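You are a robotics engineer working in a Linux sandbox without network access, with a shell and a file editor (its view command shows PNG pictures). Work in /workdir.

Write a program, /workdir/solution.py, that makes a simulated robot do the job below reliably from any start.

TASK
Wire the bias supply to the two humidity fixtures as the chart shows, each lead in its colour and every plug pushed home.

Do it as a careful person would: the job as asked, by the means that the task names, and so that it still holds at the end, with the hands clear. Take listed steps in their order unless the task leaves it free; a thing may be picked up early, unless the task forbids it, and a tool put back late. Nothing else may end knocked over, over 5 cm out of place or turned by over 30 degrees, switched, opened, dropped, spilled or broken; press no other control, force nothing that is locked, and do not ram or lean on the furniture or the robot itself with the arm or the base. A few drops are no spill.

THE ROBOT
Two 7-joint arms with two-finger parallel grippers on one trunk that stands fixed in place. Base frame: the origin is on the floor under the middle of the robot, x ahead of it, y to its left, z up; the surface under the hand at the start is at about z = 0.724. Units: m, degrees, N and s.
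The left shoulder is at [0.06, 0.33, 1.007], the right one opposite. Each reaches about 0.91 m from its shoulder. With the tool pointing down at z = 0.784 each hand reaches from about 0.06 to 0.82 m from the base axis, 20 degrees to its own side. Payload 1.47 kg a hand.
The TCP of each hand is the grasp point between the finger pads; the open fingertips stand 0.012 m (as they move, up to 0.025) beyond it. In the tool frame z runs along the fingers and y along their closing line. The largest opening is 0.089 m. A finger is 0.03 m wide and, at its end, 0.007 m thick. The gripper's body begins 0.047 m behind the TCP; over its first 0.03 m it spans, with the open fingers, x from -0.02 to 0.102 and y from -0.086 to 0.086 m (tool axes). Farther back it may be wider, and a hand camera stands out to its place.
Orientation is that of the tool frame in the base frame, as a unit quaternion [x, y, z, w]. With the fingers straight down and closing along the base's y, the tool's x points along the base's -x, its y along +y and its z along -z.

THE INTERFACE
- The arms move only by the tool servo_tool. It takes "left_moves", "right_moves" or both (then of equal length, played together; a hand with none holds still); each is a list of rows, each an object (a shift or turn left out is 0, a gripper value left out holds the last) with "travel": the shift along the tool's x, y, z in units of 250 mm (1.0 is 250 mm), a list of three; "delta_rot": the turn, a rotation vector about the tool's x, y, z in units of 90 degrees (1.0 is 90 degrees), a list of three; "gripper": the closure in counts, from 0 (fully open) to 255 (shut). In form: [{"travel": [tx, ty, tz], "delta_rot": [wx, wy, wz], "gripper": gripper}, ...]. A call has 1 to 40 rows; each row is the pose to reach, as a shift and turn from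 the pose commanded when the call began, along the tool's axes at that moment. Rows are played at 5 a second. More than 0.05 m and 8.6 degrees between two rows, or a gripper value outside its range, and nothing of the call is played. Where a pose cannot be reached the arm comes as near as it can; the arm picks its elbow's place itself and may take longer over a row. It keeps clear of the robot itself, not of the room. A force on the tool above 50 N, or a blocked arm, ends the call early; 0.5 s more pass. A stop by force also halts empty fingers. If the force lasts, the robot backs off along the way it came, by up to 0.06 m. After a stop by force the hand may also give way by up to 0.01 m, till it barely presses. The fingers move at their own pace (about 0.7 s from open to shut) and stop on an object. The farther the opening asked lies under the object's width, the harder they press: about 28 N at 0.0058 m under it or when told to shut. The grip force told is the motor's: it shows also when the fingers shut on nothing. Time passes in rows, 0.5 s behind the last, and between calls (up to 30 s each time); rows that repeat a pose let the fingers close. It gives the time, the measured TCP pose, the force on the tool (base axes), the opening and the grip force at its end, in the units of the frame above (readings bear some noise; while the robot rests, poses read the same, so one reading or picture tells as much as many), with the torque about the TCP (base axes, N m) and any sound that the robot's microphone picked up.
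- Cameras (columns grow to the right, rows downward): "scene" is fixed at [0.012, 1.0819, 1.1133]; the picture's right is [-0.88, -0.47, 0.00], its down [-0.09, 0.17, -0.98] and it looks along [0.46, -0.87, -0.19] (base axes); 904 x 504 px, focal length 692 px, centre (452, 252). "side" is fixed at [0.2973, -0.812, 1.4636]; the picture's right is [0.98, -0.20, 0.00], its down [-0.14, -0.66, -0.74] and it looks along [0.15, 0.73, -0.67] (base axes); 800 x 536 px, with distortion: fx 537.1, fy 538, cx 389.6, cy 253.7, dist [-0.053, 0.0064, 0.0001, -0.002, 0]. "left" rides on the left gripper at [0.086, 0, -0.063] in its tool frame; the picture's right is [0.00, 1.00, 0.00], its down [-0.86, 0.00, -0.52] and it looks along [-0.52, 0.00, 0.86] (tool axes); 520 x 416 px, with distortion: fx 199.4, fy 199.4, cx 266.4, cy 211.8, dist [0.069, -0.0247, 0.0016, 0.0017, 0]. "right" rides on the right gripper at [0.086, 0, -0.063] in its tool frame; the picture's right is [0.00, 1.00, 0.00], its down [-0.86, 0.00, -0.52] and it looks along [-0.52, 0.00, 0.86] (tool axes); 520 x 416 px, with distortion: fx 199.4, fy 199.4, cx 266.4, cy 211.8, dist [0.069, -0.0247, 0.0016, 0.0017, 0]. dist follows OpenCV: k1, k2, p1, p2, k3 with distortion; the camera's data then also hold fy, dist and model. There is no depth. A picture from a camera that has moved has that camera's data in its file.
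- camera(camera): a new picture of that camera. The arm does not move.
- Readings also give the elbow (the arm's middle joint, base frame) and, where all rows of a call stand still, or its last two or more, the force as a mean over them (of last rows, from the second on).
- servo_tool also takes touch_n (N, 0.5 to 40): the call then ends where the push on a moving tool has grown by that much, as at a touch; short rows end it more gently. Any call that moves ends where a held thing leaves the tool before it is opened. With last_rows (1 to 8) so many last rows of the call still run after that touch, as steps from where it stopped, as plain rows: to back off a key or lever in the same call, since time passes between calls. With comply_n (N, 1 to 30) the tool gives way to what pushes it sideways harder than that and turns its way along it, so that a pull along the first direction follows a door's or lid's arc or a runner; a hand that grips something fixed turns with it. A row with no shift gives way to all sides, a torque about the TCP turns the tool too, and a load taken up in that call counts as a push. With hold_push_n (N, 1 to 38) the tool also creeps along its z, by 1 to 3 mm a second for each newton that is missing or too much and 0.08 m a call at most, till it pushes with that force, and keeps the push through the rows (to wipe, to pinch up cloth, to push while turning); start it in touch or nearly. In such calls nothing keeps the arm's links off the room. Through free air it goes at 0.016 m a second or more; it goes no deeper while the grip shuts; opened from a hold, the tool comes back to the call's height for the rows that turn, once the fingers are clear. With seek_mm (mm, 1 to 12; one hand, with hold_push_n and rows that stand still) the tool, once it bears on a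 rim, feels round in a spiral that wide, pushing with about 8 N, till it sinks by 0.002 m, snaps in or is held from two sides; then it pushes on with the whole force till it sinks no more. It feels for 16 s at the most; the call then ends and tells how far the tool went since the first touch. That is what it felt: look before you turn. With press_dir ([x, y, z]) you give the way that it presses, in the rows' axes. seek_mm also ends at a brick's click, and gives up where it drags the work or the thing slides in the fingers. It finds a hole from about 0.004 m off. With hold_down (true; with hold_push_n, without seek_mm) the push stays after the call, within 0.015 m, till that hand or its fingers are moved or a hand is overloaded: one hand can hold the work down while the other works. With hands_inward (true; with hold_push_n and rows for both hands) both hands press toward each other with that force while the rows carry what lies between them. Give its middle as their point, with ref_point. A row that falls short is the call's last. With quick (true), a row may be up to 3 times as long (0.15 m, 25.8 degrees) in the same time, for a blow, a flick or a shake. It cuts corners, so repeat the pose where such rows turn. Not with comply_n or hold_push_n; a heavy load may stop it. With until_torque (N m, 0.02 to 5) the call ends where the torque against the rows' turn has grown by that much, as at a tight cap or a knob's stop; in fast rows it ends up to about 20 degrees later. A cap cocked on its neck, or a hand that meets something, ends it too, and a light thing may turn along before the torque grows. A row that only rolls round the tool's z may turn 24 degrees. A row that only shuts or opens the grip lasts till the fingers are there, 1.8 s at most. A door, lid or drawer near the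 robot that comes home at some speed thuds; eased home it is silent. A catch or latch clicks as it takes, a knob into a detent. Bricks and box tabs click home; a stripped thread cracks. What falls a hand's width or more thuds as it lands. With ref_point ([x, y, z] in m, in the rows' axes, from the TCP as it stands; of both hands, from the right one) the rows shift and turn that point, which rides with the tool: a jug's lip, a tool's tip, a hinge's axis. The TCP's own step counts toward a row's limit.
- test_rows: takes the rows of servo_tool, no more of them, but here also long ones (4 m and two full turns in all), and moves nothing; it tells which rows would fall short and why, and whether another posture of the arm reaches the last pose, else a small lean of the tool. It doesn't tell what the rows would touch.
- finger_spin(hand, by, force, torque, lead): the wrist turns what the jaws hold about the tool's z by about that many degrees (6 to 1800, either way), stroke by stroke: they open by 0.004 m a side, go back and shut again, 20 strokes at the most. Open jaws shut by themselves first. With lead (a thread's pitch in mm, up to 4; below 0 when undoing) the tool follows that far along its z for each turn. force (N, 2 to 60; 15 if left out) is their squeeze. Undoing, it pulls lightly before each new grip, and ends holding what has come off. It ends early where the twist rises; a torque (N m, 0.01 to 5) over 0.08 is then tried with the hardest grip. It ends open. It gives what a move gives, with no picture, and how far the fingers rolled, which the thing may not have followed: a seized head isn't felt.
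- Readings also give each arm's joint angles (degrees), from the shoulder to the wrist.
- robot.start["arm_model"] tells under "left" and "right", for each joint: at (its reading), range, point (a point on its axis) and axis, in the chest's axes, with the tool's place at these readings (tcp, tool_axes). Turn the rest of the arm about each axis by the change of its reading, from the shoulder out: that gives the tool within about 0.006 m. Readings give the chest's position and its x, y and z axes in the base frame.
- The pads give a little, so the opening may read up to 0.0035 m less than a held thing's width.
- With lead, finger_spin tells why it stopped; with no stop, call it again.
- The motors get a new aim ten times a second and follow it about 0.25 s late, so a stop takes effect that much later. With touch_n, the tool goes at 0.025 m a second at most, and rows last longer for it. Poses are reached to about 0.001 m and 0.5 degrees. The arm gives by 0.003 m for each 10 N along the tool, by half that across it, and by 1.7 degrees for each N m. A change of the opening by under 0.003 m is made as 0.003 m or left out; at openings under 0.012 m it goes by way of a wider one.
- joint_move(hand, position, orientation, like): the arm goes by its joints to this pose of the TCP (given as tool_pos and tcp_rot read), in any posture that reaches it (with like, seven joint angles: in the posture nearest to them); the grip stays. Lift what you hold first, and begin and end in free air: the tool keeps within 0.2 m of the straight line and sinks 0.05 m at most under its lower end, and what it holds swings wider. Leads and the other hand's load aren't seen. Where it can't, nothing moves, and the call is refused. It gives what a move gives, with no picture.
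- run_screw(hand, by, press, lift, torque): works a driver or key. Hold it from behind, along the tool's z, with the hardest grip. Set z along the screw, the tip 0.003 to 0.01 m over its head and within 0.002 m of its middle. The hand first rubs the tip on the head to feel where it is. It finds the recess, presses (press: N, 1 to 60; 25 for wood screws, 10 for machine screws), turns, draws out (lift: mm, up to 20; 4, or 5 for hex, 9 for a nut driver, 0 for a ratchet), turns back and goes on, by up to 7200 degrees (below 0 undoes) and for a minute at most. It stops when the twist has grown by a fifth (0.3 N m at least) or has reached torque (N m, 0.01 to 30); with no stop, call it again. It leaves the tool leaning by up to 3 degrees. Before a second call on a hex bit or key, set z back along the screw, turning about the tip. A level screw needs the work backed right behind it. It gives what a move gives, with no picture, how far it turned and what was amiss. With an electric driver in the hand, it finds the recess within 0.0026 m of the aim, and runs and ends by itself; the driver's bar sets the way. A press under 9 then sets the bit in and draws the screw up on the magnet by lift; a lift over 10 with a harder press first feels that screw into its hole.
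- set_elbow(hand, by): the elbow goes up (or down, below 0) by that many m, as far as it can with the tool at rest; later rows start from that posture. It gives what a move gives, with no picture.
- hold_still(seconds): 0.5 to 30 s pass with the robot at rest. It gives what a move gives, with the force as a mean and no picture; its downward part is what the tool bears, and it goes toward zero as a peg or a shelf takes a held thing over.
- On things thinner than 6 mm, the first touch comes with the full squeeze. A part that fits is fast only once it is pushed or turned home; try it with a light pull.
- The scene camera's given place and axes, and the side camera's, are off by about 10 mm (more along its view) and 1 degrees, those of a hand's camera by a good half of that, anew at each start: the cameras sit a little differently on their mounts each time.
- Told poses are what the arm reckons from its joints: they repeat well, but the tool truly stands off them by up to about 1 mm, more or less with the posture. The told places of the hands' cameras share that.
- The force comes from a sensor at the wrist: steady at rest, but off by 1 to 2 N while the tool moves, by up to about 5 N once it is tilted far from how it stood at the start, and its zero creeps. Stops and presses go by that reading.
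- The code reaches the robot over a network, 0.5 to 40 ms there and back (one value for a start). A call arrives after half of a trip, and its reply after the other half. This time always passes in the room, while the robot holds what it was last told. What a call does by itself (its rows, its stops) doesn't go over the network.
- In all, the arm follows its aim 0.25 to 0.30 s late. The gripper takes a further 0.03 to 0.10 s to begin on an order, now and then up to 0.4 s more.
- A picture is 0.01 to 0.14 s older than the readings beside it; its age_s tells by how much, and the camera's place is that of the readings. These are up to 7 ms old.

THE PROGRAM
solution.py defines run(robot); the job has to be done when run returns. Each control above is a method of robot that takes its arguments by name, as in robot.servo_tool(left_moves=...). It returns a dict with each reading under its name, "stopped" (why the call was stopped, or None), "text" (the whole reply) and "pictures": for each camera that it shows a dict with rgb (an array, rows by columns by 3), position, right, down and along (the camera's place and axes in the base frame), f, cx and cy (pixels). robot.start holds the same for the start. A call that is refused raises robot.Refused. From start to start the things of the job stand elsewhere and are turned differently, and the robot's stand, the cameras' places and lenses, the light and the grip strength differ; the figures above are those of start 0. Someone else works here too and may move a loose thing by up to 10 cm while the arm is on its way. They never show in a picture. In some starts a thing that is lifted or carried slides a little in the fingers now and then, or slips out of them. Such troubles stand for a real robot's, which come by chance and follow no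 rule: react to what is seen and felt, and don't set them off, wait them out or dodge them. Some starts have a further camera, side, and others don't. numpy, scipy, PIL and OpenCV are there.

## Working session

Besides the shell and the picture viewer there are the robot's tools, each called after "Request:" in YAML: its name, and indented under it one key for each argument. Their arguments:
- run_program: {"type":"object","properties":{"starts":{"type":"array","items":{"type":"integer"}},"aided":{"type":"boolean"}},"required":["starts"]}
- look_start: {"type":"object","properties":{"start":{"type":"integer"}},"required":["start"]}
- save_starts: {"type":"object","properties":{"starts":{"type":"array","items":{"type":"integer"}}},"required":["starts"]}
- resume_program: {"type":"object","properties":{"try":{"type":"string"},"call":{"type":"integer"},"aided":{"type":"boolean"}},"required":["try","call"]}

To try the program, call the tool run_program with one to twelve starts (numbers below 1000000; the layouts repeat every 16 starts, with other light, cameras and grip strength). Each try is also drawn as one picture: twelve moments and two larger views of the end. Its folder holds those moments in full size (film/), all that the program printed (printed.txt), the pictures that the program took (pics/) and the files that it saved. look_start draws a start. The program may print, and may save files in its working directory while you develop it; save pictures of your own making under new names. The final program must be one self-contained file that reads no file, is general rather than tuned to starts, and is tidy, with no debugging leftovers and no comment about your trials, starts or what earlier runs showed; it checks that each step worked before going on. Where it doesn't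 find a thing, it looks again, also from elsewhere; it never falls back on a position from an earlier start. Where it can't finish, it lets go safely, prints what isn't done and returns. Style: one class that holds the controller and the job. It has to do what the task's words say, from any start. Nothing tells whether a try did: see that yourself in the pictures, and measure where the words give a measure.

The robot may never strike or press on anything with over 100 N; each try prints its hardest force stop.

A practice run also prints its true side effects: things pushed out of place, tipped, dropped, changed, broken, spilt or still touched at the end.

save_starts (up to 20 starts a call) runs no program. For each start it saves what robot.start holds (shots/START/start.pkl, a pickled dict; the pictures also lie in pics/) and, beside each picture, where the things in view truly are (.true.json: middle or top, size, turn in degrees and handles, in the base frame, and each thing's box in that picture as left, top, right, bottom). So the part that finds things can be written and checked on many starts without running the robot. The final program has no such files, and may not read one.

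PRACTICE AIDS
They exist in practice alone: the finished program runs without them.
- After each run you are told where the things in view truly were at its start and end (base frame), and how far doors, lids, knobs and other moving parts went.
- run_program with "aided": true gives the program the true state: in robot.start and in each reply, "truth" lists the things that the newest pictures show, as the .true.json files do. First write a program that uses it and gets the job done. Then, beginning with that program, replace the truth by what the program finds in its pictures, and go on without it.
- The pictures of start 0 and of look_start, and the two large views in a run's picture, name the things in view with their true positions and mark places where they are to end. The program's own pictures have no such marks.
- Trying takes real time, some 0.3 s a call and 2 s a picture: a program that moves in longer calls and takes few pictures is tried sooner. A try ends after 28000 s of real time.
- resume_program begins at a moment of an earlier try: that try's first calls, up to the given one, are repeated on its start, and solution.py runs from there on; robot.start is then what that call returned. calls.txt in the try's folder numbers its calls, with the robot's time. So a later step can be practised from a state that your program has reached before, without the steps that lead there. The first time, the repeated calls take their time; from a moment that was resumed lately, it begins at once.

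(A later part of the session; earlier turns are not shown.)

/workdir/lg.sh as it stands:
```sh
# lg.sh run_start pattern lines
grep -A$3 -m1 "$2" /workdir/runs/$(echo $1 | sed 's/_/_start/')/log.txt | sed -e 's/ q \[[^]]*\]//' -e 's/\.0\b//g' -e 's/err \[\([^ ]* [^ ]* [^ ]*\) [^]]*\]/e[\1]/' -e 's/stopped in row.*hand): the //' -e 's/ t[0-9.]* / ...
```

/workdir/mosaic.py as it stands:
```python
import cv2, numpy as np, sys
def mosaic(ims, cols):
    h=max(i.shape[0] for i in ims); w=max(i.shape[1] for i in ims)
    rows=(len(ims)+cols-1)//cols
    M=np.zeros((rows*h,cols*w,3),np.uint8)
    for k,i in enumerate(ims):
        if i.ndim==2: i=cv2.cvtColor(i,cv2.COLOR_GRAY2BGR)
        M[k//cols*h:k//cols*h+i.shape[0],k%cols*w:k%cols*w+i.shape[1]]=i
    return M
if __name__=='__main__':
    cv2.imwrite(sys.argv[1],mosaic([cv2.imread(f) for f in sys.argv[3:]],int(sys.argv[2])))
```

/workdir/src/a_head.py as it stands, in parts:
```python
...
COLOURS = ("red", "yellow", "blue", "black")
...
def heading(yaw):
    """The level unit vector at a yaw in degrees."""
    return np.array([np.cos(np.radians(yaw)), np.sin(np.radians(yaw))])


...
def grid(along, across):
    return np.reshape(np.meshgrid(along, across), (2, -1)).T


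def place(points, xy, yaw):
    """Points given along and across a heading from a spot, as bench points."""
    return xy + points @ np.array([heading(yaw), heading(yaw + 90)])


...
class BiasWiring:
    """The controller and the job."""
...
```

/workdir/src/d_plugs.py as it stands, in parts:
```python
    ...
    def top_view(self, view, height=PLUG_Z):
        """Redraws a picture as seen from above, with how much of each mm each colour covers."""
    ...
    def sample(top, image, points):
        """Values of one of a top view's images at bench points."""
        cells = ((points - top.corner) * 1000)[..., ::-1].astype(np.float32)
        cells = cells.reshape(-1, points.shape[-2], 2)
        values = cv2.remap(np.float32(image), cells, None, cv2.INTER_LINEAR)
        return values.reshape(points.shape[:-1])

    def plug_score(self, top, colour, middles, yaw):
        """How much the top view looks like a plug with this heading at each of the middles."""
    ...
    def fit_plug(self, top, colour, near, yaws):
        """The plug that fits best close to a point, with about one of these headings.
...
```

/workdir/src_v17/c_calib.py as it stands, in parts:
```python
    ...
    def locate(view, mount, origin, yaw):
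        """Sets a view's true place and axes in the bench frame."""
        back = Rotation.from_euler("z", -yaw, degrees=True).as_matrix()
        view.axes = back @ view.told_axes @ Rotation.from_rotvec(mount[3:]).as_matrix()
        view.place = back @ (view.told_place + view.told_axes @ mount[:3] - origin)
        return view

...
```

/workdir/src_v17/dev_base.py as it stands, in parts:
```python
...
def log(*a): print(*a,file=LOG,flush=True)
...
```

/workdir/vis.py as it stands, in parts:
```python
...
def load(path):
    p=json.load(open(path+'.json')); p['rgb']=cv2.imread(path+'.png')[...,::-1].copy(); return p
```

View /workdir/vv.png

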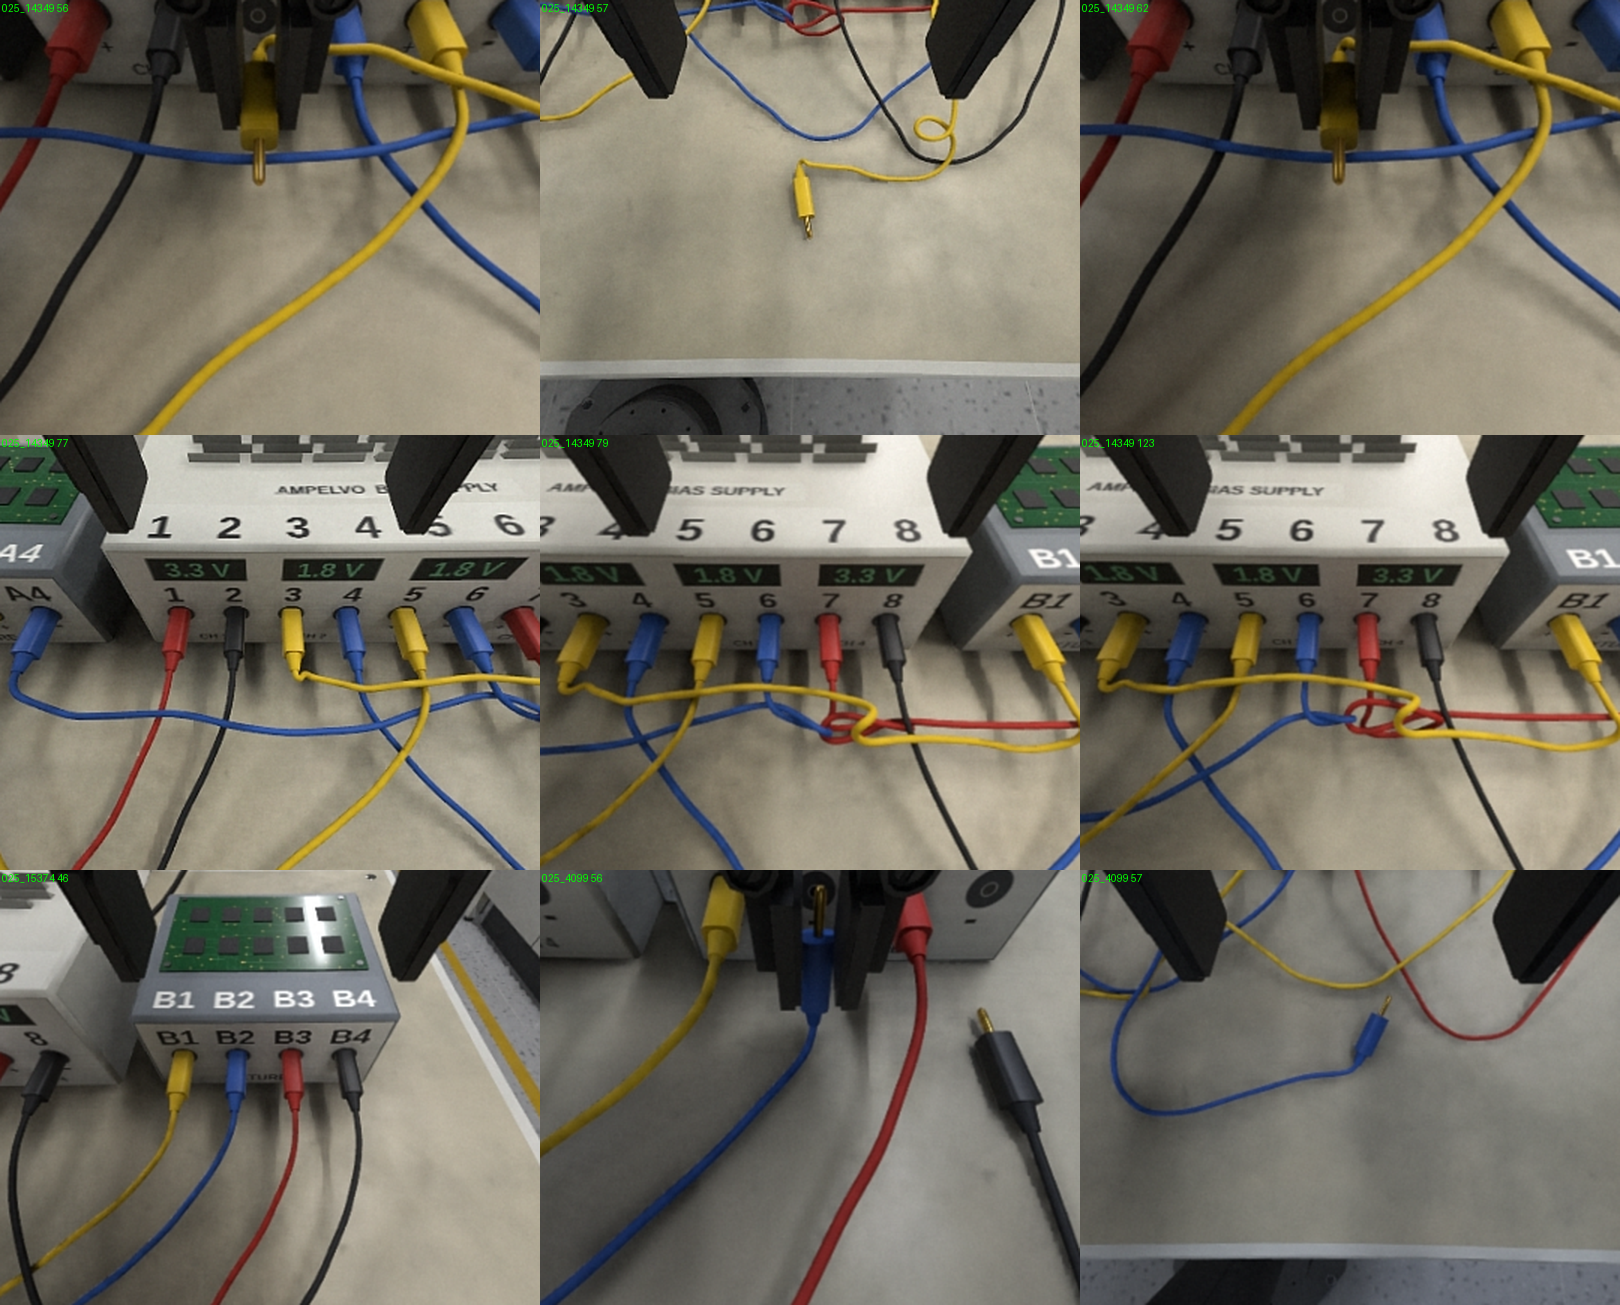

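```bash
cd /workdir && cat src/d_plugs.py
```

```text
    # ------------------------------------------------------------------ finding the plugs

    def top_view(self, view, height=PLUG_Z):
        """Redraws a picture as seen from above, with how much of each mm each colour covers."""
        corner = view.place[:2] - [0.20, 0.26]
        x, y = np.mgrid[:400, :520] * 0.001 + corner[:, None, None]
        points = np.dstack([x, y, np.full_like(x, height)])
        pixels = self.project(view, points).astype(np.float32)
        rgb = cv2.remap(view.rgb, pixels, None, cv2.INTER_LINEAR) + 1
        seen = ((pixels > 1) & (pixels < np.array(view.rgb.shape[1::-1]) - 2)).all(2)

        tool = attitude(view.tool).as_matrix()
        eye, sight = (view.place - view.tool[:3]) @ tool, (points - view.place) @ tool
        passing = eye + sight * (0.012 - eye[0]) / np.minimum(sight[..., :1], -1e-6)
        beside, down = np.abs(passing[..., 1]) - view.gap / 2, passing[..., 2]
        seen &= (down > 0.028) | (down > -0.022) & (
            (beside < -0.002 - 0.15 * view.gap) | (beside > 0.024 - 0.5 * down))

        def around(image, usual):
            steps = np.clip(100 * np.where(seen, image, usual), 1, 255).astype(np.uint8)
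            return cv2.medianBlur(steps, 51) / 100

        bench = seen & (x > -0.30) & (x < -0.03) & (np.abs(y) < 0.42)
        rgb /= np.median(rgb[bench if bench.sum() > 5000 else seen], axis=0)
        tint = rgb / rgb.sum(2, keepdims=True) - 1 / 3
        light = rgb.mean(2) / around(rgb.mean(2), 1)
        lengths = np.linalg.norm(TINTS, axis=1)
        shares = tint @ TINTS.T / lengths
        shares = np.where(shares == shares.max(2, keepdims=True), shares / lengths, 0)
        shares *= np.minimum(1, light[..., None] / LIGHTS)
        cover = {name: ramp(shares[..., k], 0.35, 0.75) for k, name in enumerate(COLOURS[:3])}
        cover["brass"] = ramp(shares[..., 1], 0.1, 0.3)

        # Black plastic differs from shadow in being a little darker or a little bluer.
        cool = 1 + 6 * cv2.GaussianBlur(tint[..., 2] - tint[..., 0], (0, 0), 0.8)
        cool = np.clip(cool - around(cool, 1), 0, 0.35)
        cool *= ramp(ndimage.maximum_filter(shares[..., 2], 5), 0.55, 0.3)
        cover["black"] = ramp(1 - light + cool, 0.52, 0.7) * ramp(shares.max(2), 0.55, 0.35)
        return SimpleNamespace(corner=corner, eye=view.place - [0, 0, height], seen=seen, rgb=rgb,
                               cover={k: np.float32(v * seen) for k, v in cover.items()})

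    @staticmethod
    def sample(top, image, points):
        """Values of one of a top view's images at bench points."""
        cells = ((points - top.corner) * 1000)[..., ::-1].astype(np.float32)
        cells = cells.reshape(-1, points.shape[-2], 2)
        values = cv2.remap(np.float32(image), cells, None, cv2.INTER_LINEAR)
        return values.reshape(points.shape[:-1])

    def plug_score(self, top, colour, middles, yaw):
        """How much the top view looks like a plug with this heading at each of the middles."""
        axes = np.array([heading(yaw), heading(yaw + 90)])
        slant = np.abs(axes @ (middles.mean(0) - top.eye[:2])) / top.eye[2]
        stretch = 0.001 + slant * [0.00012, 0.00045]
        score = 0.0
        for weight, metal, along, across in PLUG_PATTERN:
            spots = grid(along, across) * stretch @ axes
            image = top.cover["brass" if metal else colour]
            score += weight * self.sample(top, image, middles[:, None] + spots).mean(1)
        return score

    def fit_plug(self, top, colour, near, yaws):
        """The plug that fits best close to a point, with about one of these headings.

        Few plugs point away from the panels, so such a fit counts for less unless it is clean.
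        """
        best = SimpleNamespace(colour=colour, xy=near, yaw=0.0, score=-1.0)
        for pace, turns in ((0.002, yaws), (0.0005, np.arange(-10, 11, 2))):
            middles = best.xy + pace * np.mgrid[-5:6, -5:6].reshape(2, -1).T
            for yaw in best.yaw + np.array(turns):
                score = self.plug_score(top, colour, middles, yaw)
                if score.max() > best.score:
                    best.xy, best.yaw, best.score = middles[score.argmax()], wrap(yaw), score.max()
        best.score -= 0.3 * ramp(abs(best.yaw), 100, 125) * ramp(best.score, 1.55, 1.45)
        return best

    @staticmethod
    def overlap(plug, other):
        """Whether two fits lie too much on each other to be two plugs."""
        body = grid((-0.014, -0.007, 0, 0.007), (0,))
        return cdist(*(place(body, fit.xy, fit.yaw) for fit in (plug, other))).min() < 0.0095

    def filled(self, top, plug):
        """The share of a plug's body that shows its colour."""
        body = place(0.001 * grid(range(-14, 10), range(-5, 6)), plug.xy, plug.yaw)
        return self.sample(top, top.cover[plug.colour], body).mean()

    def shows(self, top, plug):
        """Whether the place of a plug lies wholly within a top view."""
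        outline = place(grid((-0.036, 0, 0.03), (-0.008, 0.008)), plug.xy, plug.yaw)
        return (np.linalg.norm(plug.xy - top.eye[:2]) < top.eye[2]
                and self.sample(top, top.seen, outline).all())

    def find_plugs(self, top):
        """The loose plugs that a top view shows whole."""
        plugs = []
        for colour in COLOURS:
            bulk = cv2.GaussianBlur(top.cover[colour], (0, 0), 5.0)
            peaks = np.argwhere((bulk == ndimage.maximum_filter(bulk, 11)) & (bulk > 0.42)
                                & (cv2.blur(top.cover[colour], (41, 41)) < 0.62))
            fits = [self.fit_plug(top, colour, known.xy, [known.yaw]) for known in self.plugs
                    if known.colour == colour and not known.home and self.shows(top, known)]
            for spot in filter(on_bench, top.corner + 0.001 * peaks):
                if np.linalg.norm(spot - top.eye[:2]) < top.eye[2]:
                    fit = self.fit_plug(top, colour, spot, range(-180, 180, 12))
                    fits += [fit, self.fit_plug(top, colour, spot, [fit.yaw + 180])]
                    for beside in place(grid((-0.018, 0, 0.018), (-0.016, 0.016)), fit.xy, fit.yaw):
                        if self.sample(top, bulk, beside[None])[0] > 0.42:
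                            fits.append(self.fit_plug(top, colour, beside, range(-180, 180, 12)))
            for plug in sorted(fits, key=lambda fit: -fit.score):
                if plug.score > PLUG_SCORE and not any(self.overlap(plug, other) for other in plugs
                                                       if other.colour == colour):
                    plugs.append(plug)
        return [plug for plug in plugs
                if on_bench(plug.xy) and self.filled(top, plug) > 0.55 and self.shows(top, plug)]

    def track(self, top):
        """Matches the plugs of a top view to the known loose ones, the nearest pairs first."""
        pairs = []
        for old in (plug for plug in self.plugs if not plug.home):
            old.in_view, old.missing = False, old.missing or self.shows(top, old)
            for index, new in enumerate(top.plugs):
                distance = np.linalg.norm(new.xy - old.xy)
                unmoved = distance < 0.008 and abs(wrap(new.yaw - old.yaw)) < 15
                doubt = 0.1 * max(0.0, 1.4 - new.score) + 0.2 * (not unmoved and not old.missing)
                if new.colour == old.colour and (unmoved or new.score > SURE_SCORE):
                    pairs.append((distance + doubt, index, old, new))
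        taken = set()
        for cost, index, old, new in sorted(pairs, key=lambda pair: pair[0]):
            if cost < 0.5 and index not in taken and not old.in_view:
                taken.add(index)
                old.xy, old.yaw, old.in_view, old.missing = new.xy, new.yaw, True, False

    def trace_cord(self, top, plug):
        """The run of a plug's cord from its boot on, as rows of x, y and heading to the plug."""
        image = cv2.GaussianBlur(top.cover[plug.colour], (0, 0), 1.2)
        paths = np.r_[plug.xy - PIN_TIP * heading(plug.yaw), plug.yaw][None, None]
        scores, turns = np.zeros(1), np.arange(-12, 13, 4)
        for _ in range(50):
            yaws = (paths[:, -1, 2:] + turns).ravel()
            paths = paths.repeat(len(turns), 0)
            ends = paths[:, -1, :2] - CORD_STEP * heading(yaws).T
            scores = (scores[:, None] - 0.003 * turns ** 2).ravel() + self.sample(top, image, ends)
            keep = np.argsort(-scores)[:400]
            paths, scores = np.hstack([paths, np.c_[ends, yaws][:, None]])[keep], scores[keep]
        shown = self.sample(top, image, paths[0, :, :2]) > 0.35
        hidden = self.sample(top, sum(top.cover[name] for name in COLOURS), paths[0, :, :2]) > 0.35
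        lost = np.argmax(np.r_[np.convolve(shown | hidden, np.ones(3))[2:] == 0, True])
        return paths[0, :np.flatnonzero(shown[:lost]).max(initial=0) + 1]

    def clutter(self, top, plug, cord):
        """What lies about in a top view, apart from this plug and its own cord."""
        def stroke(points, width):
            cells = np.int32(np.round((np.array(points) - top.corner) * 1000))[:, ::-1]
            return cv2.polylines(np.zeros(top.seen.shape), [cells.copy()], False, 1.0, width)

        def along(start, end, width, thing=plug):
            return stroke(place(grid((start, end), (0,)), thing.xy, thing.yaw), width)

        layers = {colour: top.cover[colour].copy() for colour in COLOURS}
        layers[plug.colour] *= (1 - stroke(cord[:, :2], 10)) * (1 - along(-0.02, 0.008, 19))
        for colour in ("yellow", "black"):
            layers[colour] *= 1 - along(0.013, 0.028, 8)
        things = np.uint8(sum(layers.values()) > 0.6)
        things = np.float32(cv2.morphologyEx(things, cv2.MORPH_OPEN, np.ones((2, 2), np.uint8)))
        for other in self.plugs:
            if other.home:
                things += 3 * along(-0.028, 0.012, 28, other)
            elif other.in_view and other is not plug:
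                things += 6 * along(-0.015, 0.008, 12, other)
        return things

    def observe(self, hand, xy):
        """Looks down on a spot of the bench, as steeply as the arm allows, and notes the plugs."""
        x, y = np.clip(xy[0] + 0.03, -0.2, -0.03), np.clip(xy[1], -0.42, 0.46)
        for eased in range(21):
            pose = pose_at((x - 0.003 * eased, y), VIEW_Z, pitch=eased - 20)
            _, radius, farthest = self.stretch(hand, pose)
            if radius < farthest:
                break
        self.travel(hand, self.within_reach(hand, pose))
        top = self.top_view(self.look(hand))
        top.plugs = self.find_plugs(top)
        self.track(top)
        return top

    def survey(self):
        """Finds all sixteen plugs, pairs them into leads and gives each its jack."""
        sightings = []
        for x, ys in ((-0.08, (0.08, 0.24, 0.41)), (-0.16, (0.14, 0.35)),
                      (0.0, (0.02, 0.17, 0.3, 0.37, 0.46)), (-0.23, (0.05, 0.2, 0.3, 0.42))):
            for hand in sorted(SIDE, key=lambda name: self.arms[name].resting):
                self.take_hand(hand, SIDE[hand])
                for y in ys:
                    top = self.observe(hand, (x, SIDE[hand] * y))
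                    sightings = top.plugs + [plug for plug in sightings if not self.shows(top, plug)
                                             or self.filled(top, plug) > 0.25]
            groups = {colour: [] for colour in COLOURS}
            for plug in sorted(sightings, key=lambda seen: -seen.score):
                group = groups[plug.colour]
                if len(group) < 4 and plug.score > SURE_SCORE and not any(
                        self.overlap(plug, other) for other in group):
                    group.append(plug)
            if all(len(group) == 4 for group in groups.values()):
                break
        else:
            return False
        for output, colour, terminal in CHART:
            group = sorted(groups[colour], key=lambda plug: -plug.xy[1])
            ends = group[:2] if terminal.startswith("A") else group[2:]
            jacks = sorted(map(JACKS.index, (output, terminal)))
            for plug, mate, jack in zip(ends, ends[::-1], jacks):
                plug.mate, plug.jack = mate, jack
                plug.home = plug.in_view = plug.missing = plug.wary = False
            self.plugs += ends
        return True
```

```bash
cd /workdir && sh lg.sh 025_4099 "SEEN 55" 48 150 | grep -v "found\|view"; grep adjust runs/025_start4099/log.txt | cut -c1-200
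```

```text
SEEN 55 blue->B2 at [-202, -74] -76 crowd 0 cord 51
  #474 r [-204.4 -65.8 75 -76 0 0] e[0.3 -0.8 -0.1] gap 20.8/0 F [0.4, -0.2, -0.6]   
  #475 r [-204.4 -65.8 26.5 -76 0 0] e[-0.7 0 0.2] gap 20.8/0 F [0.5, -0, -0.4]   
  #476 r [-204.6 -65.8 26.6 -76 0 -0.1] e[-0.5 -0.1 0] gap 12/28 F [0.7, -0.1, -0.6]   
PICK right -1 (0, np.False_) 0.0266
  #477 r [-46 -247 130 0 0 0] e[0.3 -0.6 -0.1] gap 12/28 F [0.5, -0.3, -0.9]   
  #478 r [-46 -247 70.6 0 0 0] e[-0.5 0.6 -0.2] gap 12/28 F [0.5, -0, -0.5]   
  #479 r [-46 -247 62.6 0 0 0] e[-0.2 0 0] gap 12/28 F [0.7, -0.1, -0.7]   
  #480 r [-24 -247 62.6 0 0 0] e[-6.3 0.3 -6.3] gap 12/28 F [-14.3, -0.6, -5.8]   
  #481 r [-18 -247.2 62.6 0 0.6 0] e[-4.5 0.8 -4.2] gap 12/28 F [-10.9, 0, -3.2]   
  #482 r [-12 -247.2 63.7 0 1.2 0] e[-5.8 0.8 -3.2] gap 12/28 F [-16.6, -0.3, -0.1]   
  #483 r [-46 -247 62.6 0 0 0] e[0.3 -0.7 0.1] gap 12/28 F [0.8, -0.2, 0.1]   
PUSH stuck
PUTDOWN
  #486 r [-210 -90 130 0 0 0] e[0.3 0.2 -0.5] gap 12/28 F [0.6, 0.1, -0.6]   
  #487 r [-210 -90 29.6 0 0 0] e[0.5 -0 29.9] gap 12/28 F [0.9, -0.2, 2.3]  force on the tool changed by as much as was asked; the  
  #488 r [-209.5 -90 59.5 0.1 0.2 0.2] e[-0.7 -0.4 -1] gap 20.8/0 F [0.2, -0.3, -0.6]   
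  #489 r [-209.5 -90 115 0.1 0.2 0.2] e[-0.3 -0.1 -0.8] gap 20.8/0 F [0.3, -0, -0.6]   
  #490 r [-179.5 -90 150 0 -20 0] e[0.1 0.4 -1.3] gap 88.9/0 F [0.6, -0.1, -0.6]   
SEEN 57 blue->B2 at [-179, -107] -28 crowd 0 cord 51
  #493 r [-186 -103.3 75 -28 0 0] e[-0.2 -0.1 -0.7] gap 20.8/0 F [0.6, -0.3, -0.5]   
  #494 r [-186 -103.3 26.5 -28 0 0] e[-0.3 -0 -0.2] gap 20.8/0 F [0.7, -0.1, -0.8]   
  #495 r [-186.2 -103.3 26.4 -28 -0.1 -0.1] e[-0.6 0 -0.1] gap 14.3/28 F [0.4, -0, -0.9]   
PICK right -1 (0, np.False_) 0.0263
  #496 r [-46 -247 130 0 0 0] e[-1 0 0.3] gap 14.3/28 F [0.3, 0.1, -0.4]   
  #497 r [-46 -247 70.3 0 0 0] e[-0.4 0.1 0.4] gap 14.3/29 F [0.5, -0.3, -0.6]   
  #498 r [-46 -247 62.3 0 0 0] e[-0.2 0 0.2] gap 14.3/28 F [0.4, -0.1, -0.7]   
  #499 r [-24 -247 62.3 0 0 0] e[-8.1 0.1 -2.1] gap 14.3/27 F [-22.2, -2.9, 2.4]   
  #500 r [-46 -247 62.3 0 0 0] e[0.1 -0.2 -0.3] gap 14.3/27 F [0.6, -0.6, -0.5]   
PUSH missed
  #503 r [-48.9 -247.5 60.1 0 8 0] e[0.4 -0.5 0.4] gap 14.3/28 F [0.2, -0.2, -0.6]   
  #504 r [-26.9 -247.5 60.1 0 8 0] e[-5.5 0.9 -0.7] gap 14.3/28 F [-16.4, -1, 1.6]   
  #505 r [-20.9 -247.8 63 0 8.6 0] e[-9.6 1.1 -5.8] gap 14.3/28 F [-23.7, -1.7, -4.2]   
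  #506 r [-14.9 -248.4 63.6 0 9.2 0] e[-10.4 1.5 -9.9] gap 14.3/28 F [-23.6, -0.9, -9]   
  #507 r [-8.9 -248.7 62.3 0 9.8 0] e[-8.6 2 -6.2] gap 14.3/28 F [-19.3, -0.6, -4.6]   
  #508 r [-48.9 -247.5 60.1 0 8 0] e[0.3 -0 0.2] gap 14.3/28 F [0.3, -0.2, -0.5]   
PUSH stuck
PUTDOWN
  #511 r [-210 -90 130 0 0 0] e[-0.1 0.8 -0.5] gap 14.3/28 F [0.8, -0.1, -0.5]   
  #512 r [-210 -90 29.3 0 0 0] e[0.1 0.6 3.4] gap 14.3/28 F [0.3, -0.5, 1.5]  force on the tool changed by as much as was asked; the  
  #513 r [-209.9 -89.4 32.7 -0 0.2 -0.1] e[0.1 -0 -0.2] gap 21.3/0 F [0.5, -0, -0.4]   
  #514 r [-209.9 -89.4 115 -0 0.2 -0.1] e[0.8 -0.5 -0.9] gap 21.3/0 F [0.3, -0, -0.1]   
  #515 r [-179.9 -89.4 150 0 -20 0] e[0.5 -0.2 0.2] gap 88.9/0 F [0.5, 0.1, -0.2]   
adjust left True [16, 11, 13, 9, 9, 7, 6] [16, 11, 13, 9, 9, 7, 6] mount [2.4 0.9 -12.1] origin [576.1 -73.5 714.3] 5.42
adjust right True [12, 11, 12, 7, 10, 7, 0] [12, 11, 12, 7, 10, 7, 5] mount [5.5 5.2 11.6] origin [575.5 -73.7 714.7] 5.29
```

```bash
cd /workdir && ls -t *.py | head -30 | tr '\n' ' '; nproc; grep -l "find_plugs" *.py; sed -n 1,60p src/c_calib.py; ls runs/*/v*.pkl | wc -l; df -h . | tail -1
```

```text
vv.py solution.py insp.py final_v23.py cal5.py cal4.py cal3.py cal2.py mkres.py fl2.py fl.py pushes.py t_seat.py t_front.py zs.py t_far.py stands.py mock.py sm.py mkstate.py t_len.py t_pull.py ed.py t_top.py cv.py t_det.py off.py t_col.py t_rect.py kin.py 2
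cv.py
final_v23.py
mock.py
solution.py
t_det.py
t_len.py
t_pull.py
t_top.py

    # ------------------------------------------------------------------ cameras

    def shoot(self, hand):
        """A picture from a hand camera, with the camera's told pose in the base frame."""
        self.reply = self.robot.hold_still(seconds=0.5)
        data = self.robot.camera(camera=hand)["pictures"][hand]
        axes = np.array([data["right"], data["down"], data["along"]], float).T
        lens = np.array([[data["f"], 0, data["cx"]], [0, data.get("fy", data["f"]), data["cy"]],
                         [0, 0, 1]], float)
        return SimpleNamespace(hand=hand, rgb=np.asarray(data["rgb"], np.float32), lens=lens,
                               dist=np.array(data.get("dist", np.zeros(5)), float),
                               told_axes=Rotation.from_matrix(axes).as_matrix(),
                               told_place=np.array(data["position"], float),
                               tool=self.measured(hand), gap=self.gap(hand))

    @staticmethod
    def locate(view, mount, origin, yaw):
        """Sets a view's true place and axes in the bench frame."""
        back = Rotation.from_euler("z", -yaw, degrees=True).as_matrix()
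        view.axes = back @ view.told_axes @ Rotation.from_rotvec(mount[3:]).as_matrix()
        view.place = back @ (view.told_place + view.told_axes @ mount[:3] - origin)
        return view

    def look(self, hand):
        arm = self.arms[hand]
        return self.locate(self.shoot(hand), arm.mount, arm.origin, arm.yaw)

    @staticmethod
    def project(view, points):
        """Pixels of points; those far outside the field of view land far outside the picture."""
        local = (np.asarray(points) - view.place) @ view.axes
        depth = np.maximum(local[..., 2], 1e-3)
        x, y = np.clip(local[..., 0] / depth, -1.6, 1.6), np.clip(local[..., 1] / depth, -1.3, 1.3)
        k1, k2, p1, p2, k3 = view.dist
        r2 = x * x + y * y
        scale = 1 + r2 * (k1 + r2 * (k2 + r2 * k3))
        u = x * scale + 2 * p1 * x * y + p2 * (r2 + 2 * x * x)
        v = y * scale + p1 * (r2 + 2 * y * y) + 2 * p2 * x * y
        return np.stack([u, v], -1) * view.lens.diagonal()[:2] + view.lens[:2, 2]

    @staticmethod
    def rays(view, pixels):
        flat = cv2.undistortPoints(np.array(pixels, float).reshape(-1, 1, 2), view.lens, view.dist)
        return np.c_[flat[:, 0], np.ones(len(flat))] @ view.axes.T

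    # ------------------------------------------------------------------ finding the jacks

    @staticmethod
    def dark_discs(view):
        """Middles of the dark ellipses in a picture: the collars of free jacks."""
        grey = cv2.GaussianBlur(cv2.cvtColor(view.rgb, cv2.COLOR_RGB2GRAY), (0, 0), 0.6)
        ground = cv2.morphologyEx(grey, cv2.MORPH_CLOSE, np.ones((27, 27), np.uint8))
        dark = cv2.resize(grey / np.maximum(ground, 1), None, fx=3, fy=3) < 0.62
        found = []
        for rim in cv2.findContours(dark.astype(np.uint8), cv2.RETR_LIST, cv2.CHAIN_APPROX_NONE)[0]:
            if not 150 < -cv2.contourArea(rim, True) < 9000:
                continue
            middle, size, turn = cv2.fitEllipse(rim)
            spokes = (rim[:, 0] - middle) @ np.c_[heading(turn), heading(turn + 90)]
5638
/dev/vda        252G  8.3G   73G  11% /
```

```bash
cd /workdir && cat off.py; cat > t_tail.py <<'EOF'
import sys,glob,re,pickle,numpy as np,cv2,importlib.util
from types import SimpleNamespace
src=''.join(open(f).read() for f in sorted(glob.glob('src/[a-z]_*.py')))
G={}; exec(src,G); globals().update({k:v for k,v in G.items() if not k.startswith('__')})
J=BiasWiring.__new__(BiasWiring); J.plugs=[]
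def view(d,n):
    v=SimpleNamespace(**pickle.load(open(f'{d}/v{n:03d}.pkl','rb'))); v.rgb=v.rgb.astype(np.float32)
    return J.locate(v,*v.cal)
def tail(top,p):
    end=p.xy-0.026*heading(p.yaw)
    rays=np.array([end-np.arange(0.006,0.017,0.002)[:,None]*heading(p.yaw+t) for t in range(-120,121,10)])
    return J.sample(top,top.cover[p.colour],rays).mean(1).max()
if __name__=='__main__':
    out=[]
    for d in sorted(sum([glob.glob(f'runs/{a}_*') for a in sys.argv[1:]],[])):
        for l in open(d+'/log.txt'):
            m=re.match(r'SEEN (\d+) (\w+)->(\w+) at \[(.*), (.*)\] (\S+)',l)
            if not m: continue
            top=J.top_view(view(d,int(m[1]))); xy=np.array([float(m[4]),float(m[5])])/1000; yaw=float(m[6])
            r=[]
            for y in (yaw,yaw+180):
                f=J.fit_plug(top,m[2],xy,[y]); raw=J.plug_score(top,m[2],f.xy[None],f.yaw)[0]
                r+=[f.yaw,raw,f.score,tail(top,f)]
            out.append((d,int(m[1]),m[2],m[3],*xy,*r))
    pickle.dump(out,open('tail.pkl','wb'))
EOF
time python t_tail.py 019 021 022 025 && python - <<'EOF'
import pickle,numpy as np
o=pickle.load(open('/workdir/tail.pkl','rb')); print(len(o))
for c in ('red','yellow','blue','black'):
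    a=np.array([r[6:] for r in o if r[2]==c and r[7]>0.7])
    print(c,len(a),'raw',np.percentile(a[:,1],[1,5,50]).round(2),'rev raw',np.percentile(a[:,5],[50,95,99]).round(2),'tail',np.percentile(a[:,3],[0,1,3,5,50]).round(2),'rev tail',np.percentile(a[:,7],[50,80,90,95,99]).round(2))
for r in o:
    if r[7]>0.7 and r[9]<0.5: print(r[0][5:],r[1:4],np.round(r[4:],2).tolist())
EOF
```

```text
import pickle,glob,json,sys,os
parts=sorted(glob.glob('/workdir/src/[a-z]_*.py'))
exec(''.join(open(p).read() for p in parts))
from mosaic import mosaic
np.set_printoptions(suppress=True,linewidth=200,precision=4)
class Fake:
    start=pickle.load(open('/workdir/shots/0/start.pkl','rb'))
    class Refused(Exception): pass
W=BiasWiring(Fake())
def V(run,i):
    d=pickle.load(open(f'/workdir/runs/{run}/v{i:03d}.pkl','rb')); v=SimpleNamespace(**d); v.rgb=v.rgb.astype(np.float32)
    return W.locate(v,*v.cal)
def bgr(a): return np.ascontiguousarray(np.clip(a,0,255).astype(np.uint8)[...,::-1])
def Z(im,x0,y0,w,h,s): return cv2.resize(im[y0:y0+h,x0:x0+w],None,fx=s,fy=s,interpolation=cv2.INTER_CUBIC)
def truth(n,v=None):
    P={}
    for f in glob.glob(f'/workdir/shots/{n}/pics/*.true.json'):
        for t in json.load(open(f))['things']:
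            if 'banana' in t['name']: P[tuple(t['centre'])]=(t['name'].split()[0],np.array(t['centre']),t.get('yaw',0)+90)
    out=[]
    for c,p,y in P.values():
        if v is not None:
            m,o,yaw=v.cal; p=Rotation.from_euler('z',-yaw,degrees=True).apply(p-o); y=(y-yaw+90)%180-90
        out.append((c,p,y))
    return out
PAL=dict(red=(0,0,255),yellow=(0,220,255),blue=(255,80,0),black=(0,0,0))
def paint(t):
    o=np.full(t.seen.shape+(3,),255.0)*np.where(t.seen,1,0.8)[...,None]
    for c in COLOURS:
        a=t.cover[c][...,None]; o=o*(1-a)+a*np.array(PAL[c])
    return o.astype(np.uint8)
def draw(t,plugs,im=None,s=1):
    im=bgr(t.rgb*150) if im is None else im
    im=cv2.resize(im[::-1,::-1],None,fx=s,fy=s); H,Wd=t.seen.shape
    def P(xy): c=(xy-t.corner)*1000; return (int(round((Wd-0.5-c[1])*s)),int(round((H-0.5-c[0])*s)))
    for p in plugs:
        cv2.line(im,P(p.xy-0.028*heading(p.yaw)),P(p.xy+0.028*heading(p.yaw)),(0,255,0),1); cv2.circle(im,P(p.xy+0.028*heading(p.yaw)),3,(0,255,0),1)
        cv2.putText(im,f'{p.colour[-1]}{p.score:.2f}',P(p.xy-[0,0.008]),0,0.4,(255,255,255),1)
    return im,P
1100
red 281 raw [1.17 1.33 1.56] rev raw [0.96 1.03 1.09] tail [0.03 0.18 0.37 0.68 0.98] rev tail [0.18 0.23 0.26 0.29 0.56]
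yellow 325 raw [1.05 1.22 1.57] rev raw [1.23 1.31 1.44] tail [0.01 0.04 0.12 0.47 0.97] rev tail [0.21 0.27 0.3  0.36 0.94]
blue 291 raw [0.92 0.96 1.58] rev raw [0.97 1.08 1.12] tail [0.   0.28 0.45 0.48 0.99] rev tail [0.21 0.28 0.36 0.53 0.97]
black 189 raw [0.94 1.19 1.54] rev raw [0.92 0.99 1.01] tail [0.22 0.27 0.39 0.47 0.94] rev tail [0.14 0.19 0.22 0.26 0.33]
019_start200 (41, 'red', '7') [-0.06, -0.02, 0.0, 1.35, 1.35, 0.42, 178.0, 0.95, 0.65, 0.04]
019_start200 (46, 'red', 'B3') [-0.11, -0.08, -4.0, 1.41, 1.41, 0.34, -180.0, 1.09, 0.78, 0.33]
019_start200 (47, 'red', 'B3') [-0.11, -0.08, -2.0, 1.36, 1.36, 0.03, -180.0, 0.99, 0.69, 0.3]
019_start200 (74, 'blue', '6') [-0.12, -0.02, -34.0, 1.03, 1.03, 0.0, 138.0, 1.0, 0.7, 0.97]
019_start200 (76, 'blue', '6') [-0.08, -0.01, 10.0, 1.29, 1.29, 0.38, -172.0, 1.07, 0.77, 0.5]
019_start203 (39, 'red', '7') [-0.06, -0.02, -2.0, 1.46, 1.46, 0.49, 176.0, 1.0, 0.7, 0.09]
019_start205 (32, 'red', 'B3') [-0.18, -0.05, -10.0, 1.4, 1.4, 0.26, 170.0, 0.98, 0.68, 0.0]
019_start206 (38, 'red', '7') [-0.04, -0.04, -6.0, 1.52, 1.52, 0.27, 170.0, 1.03, 0.73, 0.32]
019_start211 (49, 'blue', 'B2') [-0.11, -0.14, 140.0, 0.97, 0.67, 0.0, -48.0, 0.91, 0.91, 0.55]
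019_start221 (35, 'red', '7') [-0.18, 0.02, -18.0, 1.47, 1.47, 0.3, 164.0, 0.99, 0.69, 0.0]
021_start224 (25, 'yellow', 'A3') [-0.1, 0.26, 22.0, 1.03, 1.03, 0.12, -156.0, 0.86, 0.56, 0.0]
021_start224 (27, 'yellow', '5') [-0.15, 0.25, 46.0, 1.41, 1.41, 0.02, -138.0, 1.21, 0.91, 0.1]
021_start224 (28, 'yellow', '5') [-0.15, 0.25, 44.0, 1.16, 1.16, 0.06, -138.0, 1.0, 0.7, 0.0]
021_start224 (44, 'black', '8') [-0.2, -0.27, 108.0, 1.35, 1.26, 0.43, -68.0, 0.87, 0.88, 0.09]
021_start225 (22, 'black', '2') [-0.05, 0.13, 26.0, 1.29, 1.29, 0.25, -160.0, 0.86, 0.56, 0.19]
021_start225 (47, 'black', 'B4') [-0.15, -0.38, 20.0, 1.33, 1.33, 0.3, -164.0, 0.86, 0.56, 0.04]
021_start225 (48, 'black', '8') [-0.18, -0.29, 104.0, 1.38, 1.34, 0.48, -74.0, 0.85, 0.84, 0.04]
021_start228 (46, 'black', '8') [-0.05, -0.32, -16.0, 1.04, 1.04, 0.28, 168.0, 0.65, 0.35, 0.0]
021_start228 (47, 'black', 'B4') [-0.05, -0.39, -58.0, 1.13, 1.13, 0.4, 118.0, 0.78, 0.56, 0.12]
021_start228 (53, 'blue', '4') [-0.04, -0.12, 14.0, 1.12, 1.12, 0.31, -170.0, 0.74, 0.44, 0.01]
021_start229 (47, 'yellow', '5') [-0.08, 0.27, 2.0, 1.03, 1.03, 0.35, -174.0, 0.84, 0.54, 0.0]
021_start231 (20, 'black', '2') [-0.07, 0.14, -16.0, 1.33, 1.33, 0.37, 170.0, 0.87, 0.57, 0.18]
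021_start231 (21, 'black', 'A2') [-0.05, 0.19, 28.0, 1.3, 1.3, 0.47, -156.0, 0.84, 0.53, 0.15]
021_start231 (23, 'black', 'A2') [-0.15, 0.24, 60.0, 1.27, 1.27, 0.46, -116.0, 0.8, 0.61, 0.04]
021_start231 (40, 'yellow', '3') [-0.07, -0.22, -10.0, 1.41, 1.41, 0.1, 168.0, 1.09, 0.79, 0.03]
021_start232 (40, 'red', 'B3') [-0.12, -0.07, 14.0, 1.41, 1.41, 0.03, -168.0, 1.08, 0.78, 0.1]
021_start232 (43, 'red', 'B3') [-0.12, -0.06, 20.0, 1.4, 1.4, 0.2, -156.0, 1.09, 0.79, 0.0]
021_start233 (22, 'yellow', 'B1') [-0.19, -0.21, 22.0, 1.05, 1.05, 0.31, -152.0, 0.94, 0.64, 0.0]
021_start233 (28, 'blue', '4') [-0.1, -0.14, -12.0, 1.23, 1.23, 0.3, 160.0, 0.84, 0.54, 0.0]
022_start208 (25, 'yellow', '5') [-0.1, 0.25, 22.0, 1.07, 1.07, 0.01, -158.0, 0.96, 0.66, 0.0]
022_start233 (23, 'yellow', 'B1') [-0.19, -0.21, 22.0, 1.1, 1.1, 0.42, -152.0, 0.99, 0.68, 0.0]
025_start14349 (55, 'yellow', '3') [-0.2, -0.24, 48.0, 1.16, 1.16, 0.01, -128.0, 1.38, 1.08, 0.97]
025_start14349 (57, 'yellow', '3') [-0.22, -0.1, 8.0, 1.26, 1.26, 0.11, -174.0, 1.41, 1.11, 0.51]
025_start14349 (59, 'yellow', '3') [-0.21, -0.1, -2.0, 1.2, 1.2, 0.04, 176.0, 1.45, 1.15, 0.87]
025_start14349 (61, 'yellow', '3') [-0.19, -0.11, -26.0, 1.2, 1.2, 0.07, 152.0, 1.44, 1.14, 0.73]
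025_start14349 (63, 'yellow', '3') [-0.23, -0.07, 0.0, 1.22, 1.22, 0.04, 178.0, 1.47, 1.22, 0.94]
025_start14349 (66, 'yellow', '3') [-0.22, -0.08, -12.0, 1.2, 1.2, 0.07, 168.0, 1.45, 1.15, 0.91]
025_start14349 (68, 'yellow', '3') [-0.21, -0.07, -4.0, 1.31, 1.31, 0.17, 174.0, 1.43, 1.14, 0.5]
025_start14349 (86, 'blue', '6') [-0.01, -0.05, 0.0, 0.94, 0.94, 0.49, 176.0, 1.13, 0.83, 0.5]
025_start14349 (92, 'blue', '6') [-0.01, -0.05, 0.0, 0.95, 0.94, 0.47, 176.0, 1.12, 0.82, 0.48]
025_start14349 (98, 'blue', '6') [-0.01, -0.05, 0.0, 0.95, 0.95, 0.49, 176.0, 1.12, 0.82, 0.48]
025_start14349 (104, 'blue', '6') [-0.01, -0.05, 0.0, 0.93, 0.93, 0.47, 176.0, 1.11, 0.81, 0.47]
025_start14349 (110, 'blue', '6') [-0.01, -0.05, 0.0, 0.93, 0.93, 0.49, 176.0, 1.1, 0.8, 0.49]
025_start14349 (122, 'blue', '6') [-0.01, -0.05, 0.0, 0.93, 0.93, 0.47, 176.0, 1.1, 0.8, 0.52]
025_start14349 (132, 'blue', '6') [-0.01, -0.05, 0.0, 0.92, 0.92, 0.45, 176.0, 1.1, 0.8, 0.54]
025_start14349 (138, 'blue', '6') [-0.01, -0.05, 0.0, 0.94, 0.94, 0.45, 176.0, 1.1, 0.8, 0.5]
025_start14349 (144, 'blue', '6') [-0.01, -0.05, 2.0, 0.93, 0.92, 0.45, 176.0, 1.1, 0.8, 0.51]
025_start14349 (150, 'blue', '6') [-0.01, -0.05, 0.0, 0.96, 0.96, 0.44, 176.0, 1.11, 0.81, 0.52]
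025_start14349 (156, 'blue', '6') [-0.01, -0.05, 0.0, 0.92, 0.92, 0.48, 174.0, 1.08, 0.78, 0.53]
025_start14349 (162, 'blue', '6') [-0.01, -0.05, 0.0, 0.94, 0.94, 0.45, 174.0, 1.09, 0.79, 0.54]
025_start14349 (168, 'blue', '6') [-0.01, -0.05, 0.0, 0.93, 0.92, 0.48, 176.0, 1.11, 0.81, 0.54]
025_start15374 (38, 'red', '7') [-0.04, -0.04, -6.0, 1.46, 1.46, 0.07, 178.0, 0.99, 0.69, 0.29]
025_start20029 (39, 'yellow', '5') [-0.17, 0.17, -52.0, 1.5, 1.5, 0.46, 130.0, 1.27, 0.97, 0.23]
025_start20046 (41, 'red', '7') [-0.04, -0.04, -6.0, 1.49, 1.49, 0.23, 178.0, 1.02, 0.72, 0.33]
025_start30000 (28, 'yellow', '5') [-0.16, 0.25, 54.0, 1.48, 1.48, 0.3, -130.0, 1.22, 0.92, 0.05]
025_start30004 (49, 'black', '8') [-0.05, -0.32, -10.0, 1.2, 1.2, 0.27, 174.0, 0.78, 0.48, 0.0]
025_start30004 (50, 'black', 'B4') [-0.05, -0.39, -54.0, 1.18, 1.18, 0.22, 130.0, 0.84, 0.54, 0.15]
025_start30004 (52, 'black', 'B4') [-0.22, -0.24, -72.0, 1.37, 1.37, 0.41, 112.0, 0.89, 0.74, 0.0]
025_start30004 (60, 'blue', 'B2') [-0.05, -0.24, -18.0, 1.4, 1.4, 0.12, 164.0, 0.96, 0.66, 0.11]
real	1m21.764s
user	1m18.583s
sys	0m1.528s
```

```bash
cd /workdir && cat > t_tail2.py <<'EOF'
from t_tail import *
def tail_any(top,p):
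    end=p.xy-0.028*heading(p.yaw)
    rays=np.array([place(grid(np.arange(-0.014,-0.005,0.002),(0,)),end,p.yaw+t) for t in range(-120,121,10)])
    return J.sample(top,np.max([top.cover[c] for c in COLOURS],0)+~top.seen,rays).mean(1).max()
for r in pickle.load(open('tail.pkl','rb')):
    if r[7]>0.7 and r[9]<0.7:
        top=J.top_view(view(r[0],r[1])); f=J.fit_plug(top,r[2],np.array(r[4:6]),[r[6]]); g=J.fit_plug(top,r[2],np.array(r[4:6]),[r[6]+180])
        t=tail_any(top,f)
        if t<0.45: print(r[0][5:],r[1:4],np.round([f.score,t,g.score,tail_any(top,g)],2))
EOF
python t_tail2.py
```

```text
019_start200 (74, 'blue', '6') [1.03 0.   0.7  0.89]
019_start211 (49, 'blue', 'B2') [0.67 0.34 0.91 0.99]
021_start224 (27, 'yellow', '5') [1.41 0.33 0.91 0.12]
021_start224 (28, 'yellow', '5') [1.16 0.45 0.7  0.12]
021_start224 (44, 'black', '8') [1.26 0.44 0.88 0.69]
021_start225 (22, 'black', '2') [1.29 0.23 0.56 0.08]
021_start225 (47, 'black', 'B4') [1.33 0.31 0.56 0.09]
021_start225 (48, 'black', '8') [1.34 0.41 0.84 0.09]
021_start228 (46, 'black', '8') [1.04 0.29 0.35 0.06]
021_start228 (47, 'black', 'B4') [1.13 0.41 0.56 0.05]
021_start231 (20, 'black', '2') [1.33 0.4  0.57 0.01]
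021_start231 (23, 'black', 'A2') [1.27 0.43 0.61 1.  ]
022_start208 (25, 'yellow', '5') [1.07 0.31 0.66 0.21]
025_start14349 (55, 'yellow', '3') [1.16 0.   1.08 0.98]
025_start14349 (57, 'yellow', '3') [1.26 0.06 1.11 0.73]
025_start14349 (59, 'yellow', '3') [1.2  0.03 1.15 0.99]
025_start14349 (61, 'yellow', '3') [1.2  0.03 1.14 0.78]
025_start14349 (63, 'yellow', '3') [1.22 0.01 1.22 0.97]
025_start14349 (66, 'yellow', '3') [1.2  0.02 1.15 1.  ]
025_start14349 (68, 'yellow', '3') [1.31 0.12 1.14 0.68]
025_start30004 (49, 'black', '8') [1.2  0.28 0.48 0.09]
025_start30004 (50, 'black', 'B4') [1.18 0.21 0.54 0.08]
025_start30004 (52, 'black', 'B4') [1.37 0.38 0.74 0.05]
025_start30004 (60, 'blue', 'B2') [1.4  0.33 0.66 0.05]
```

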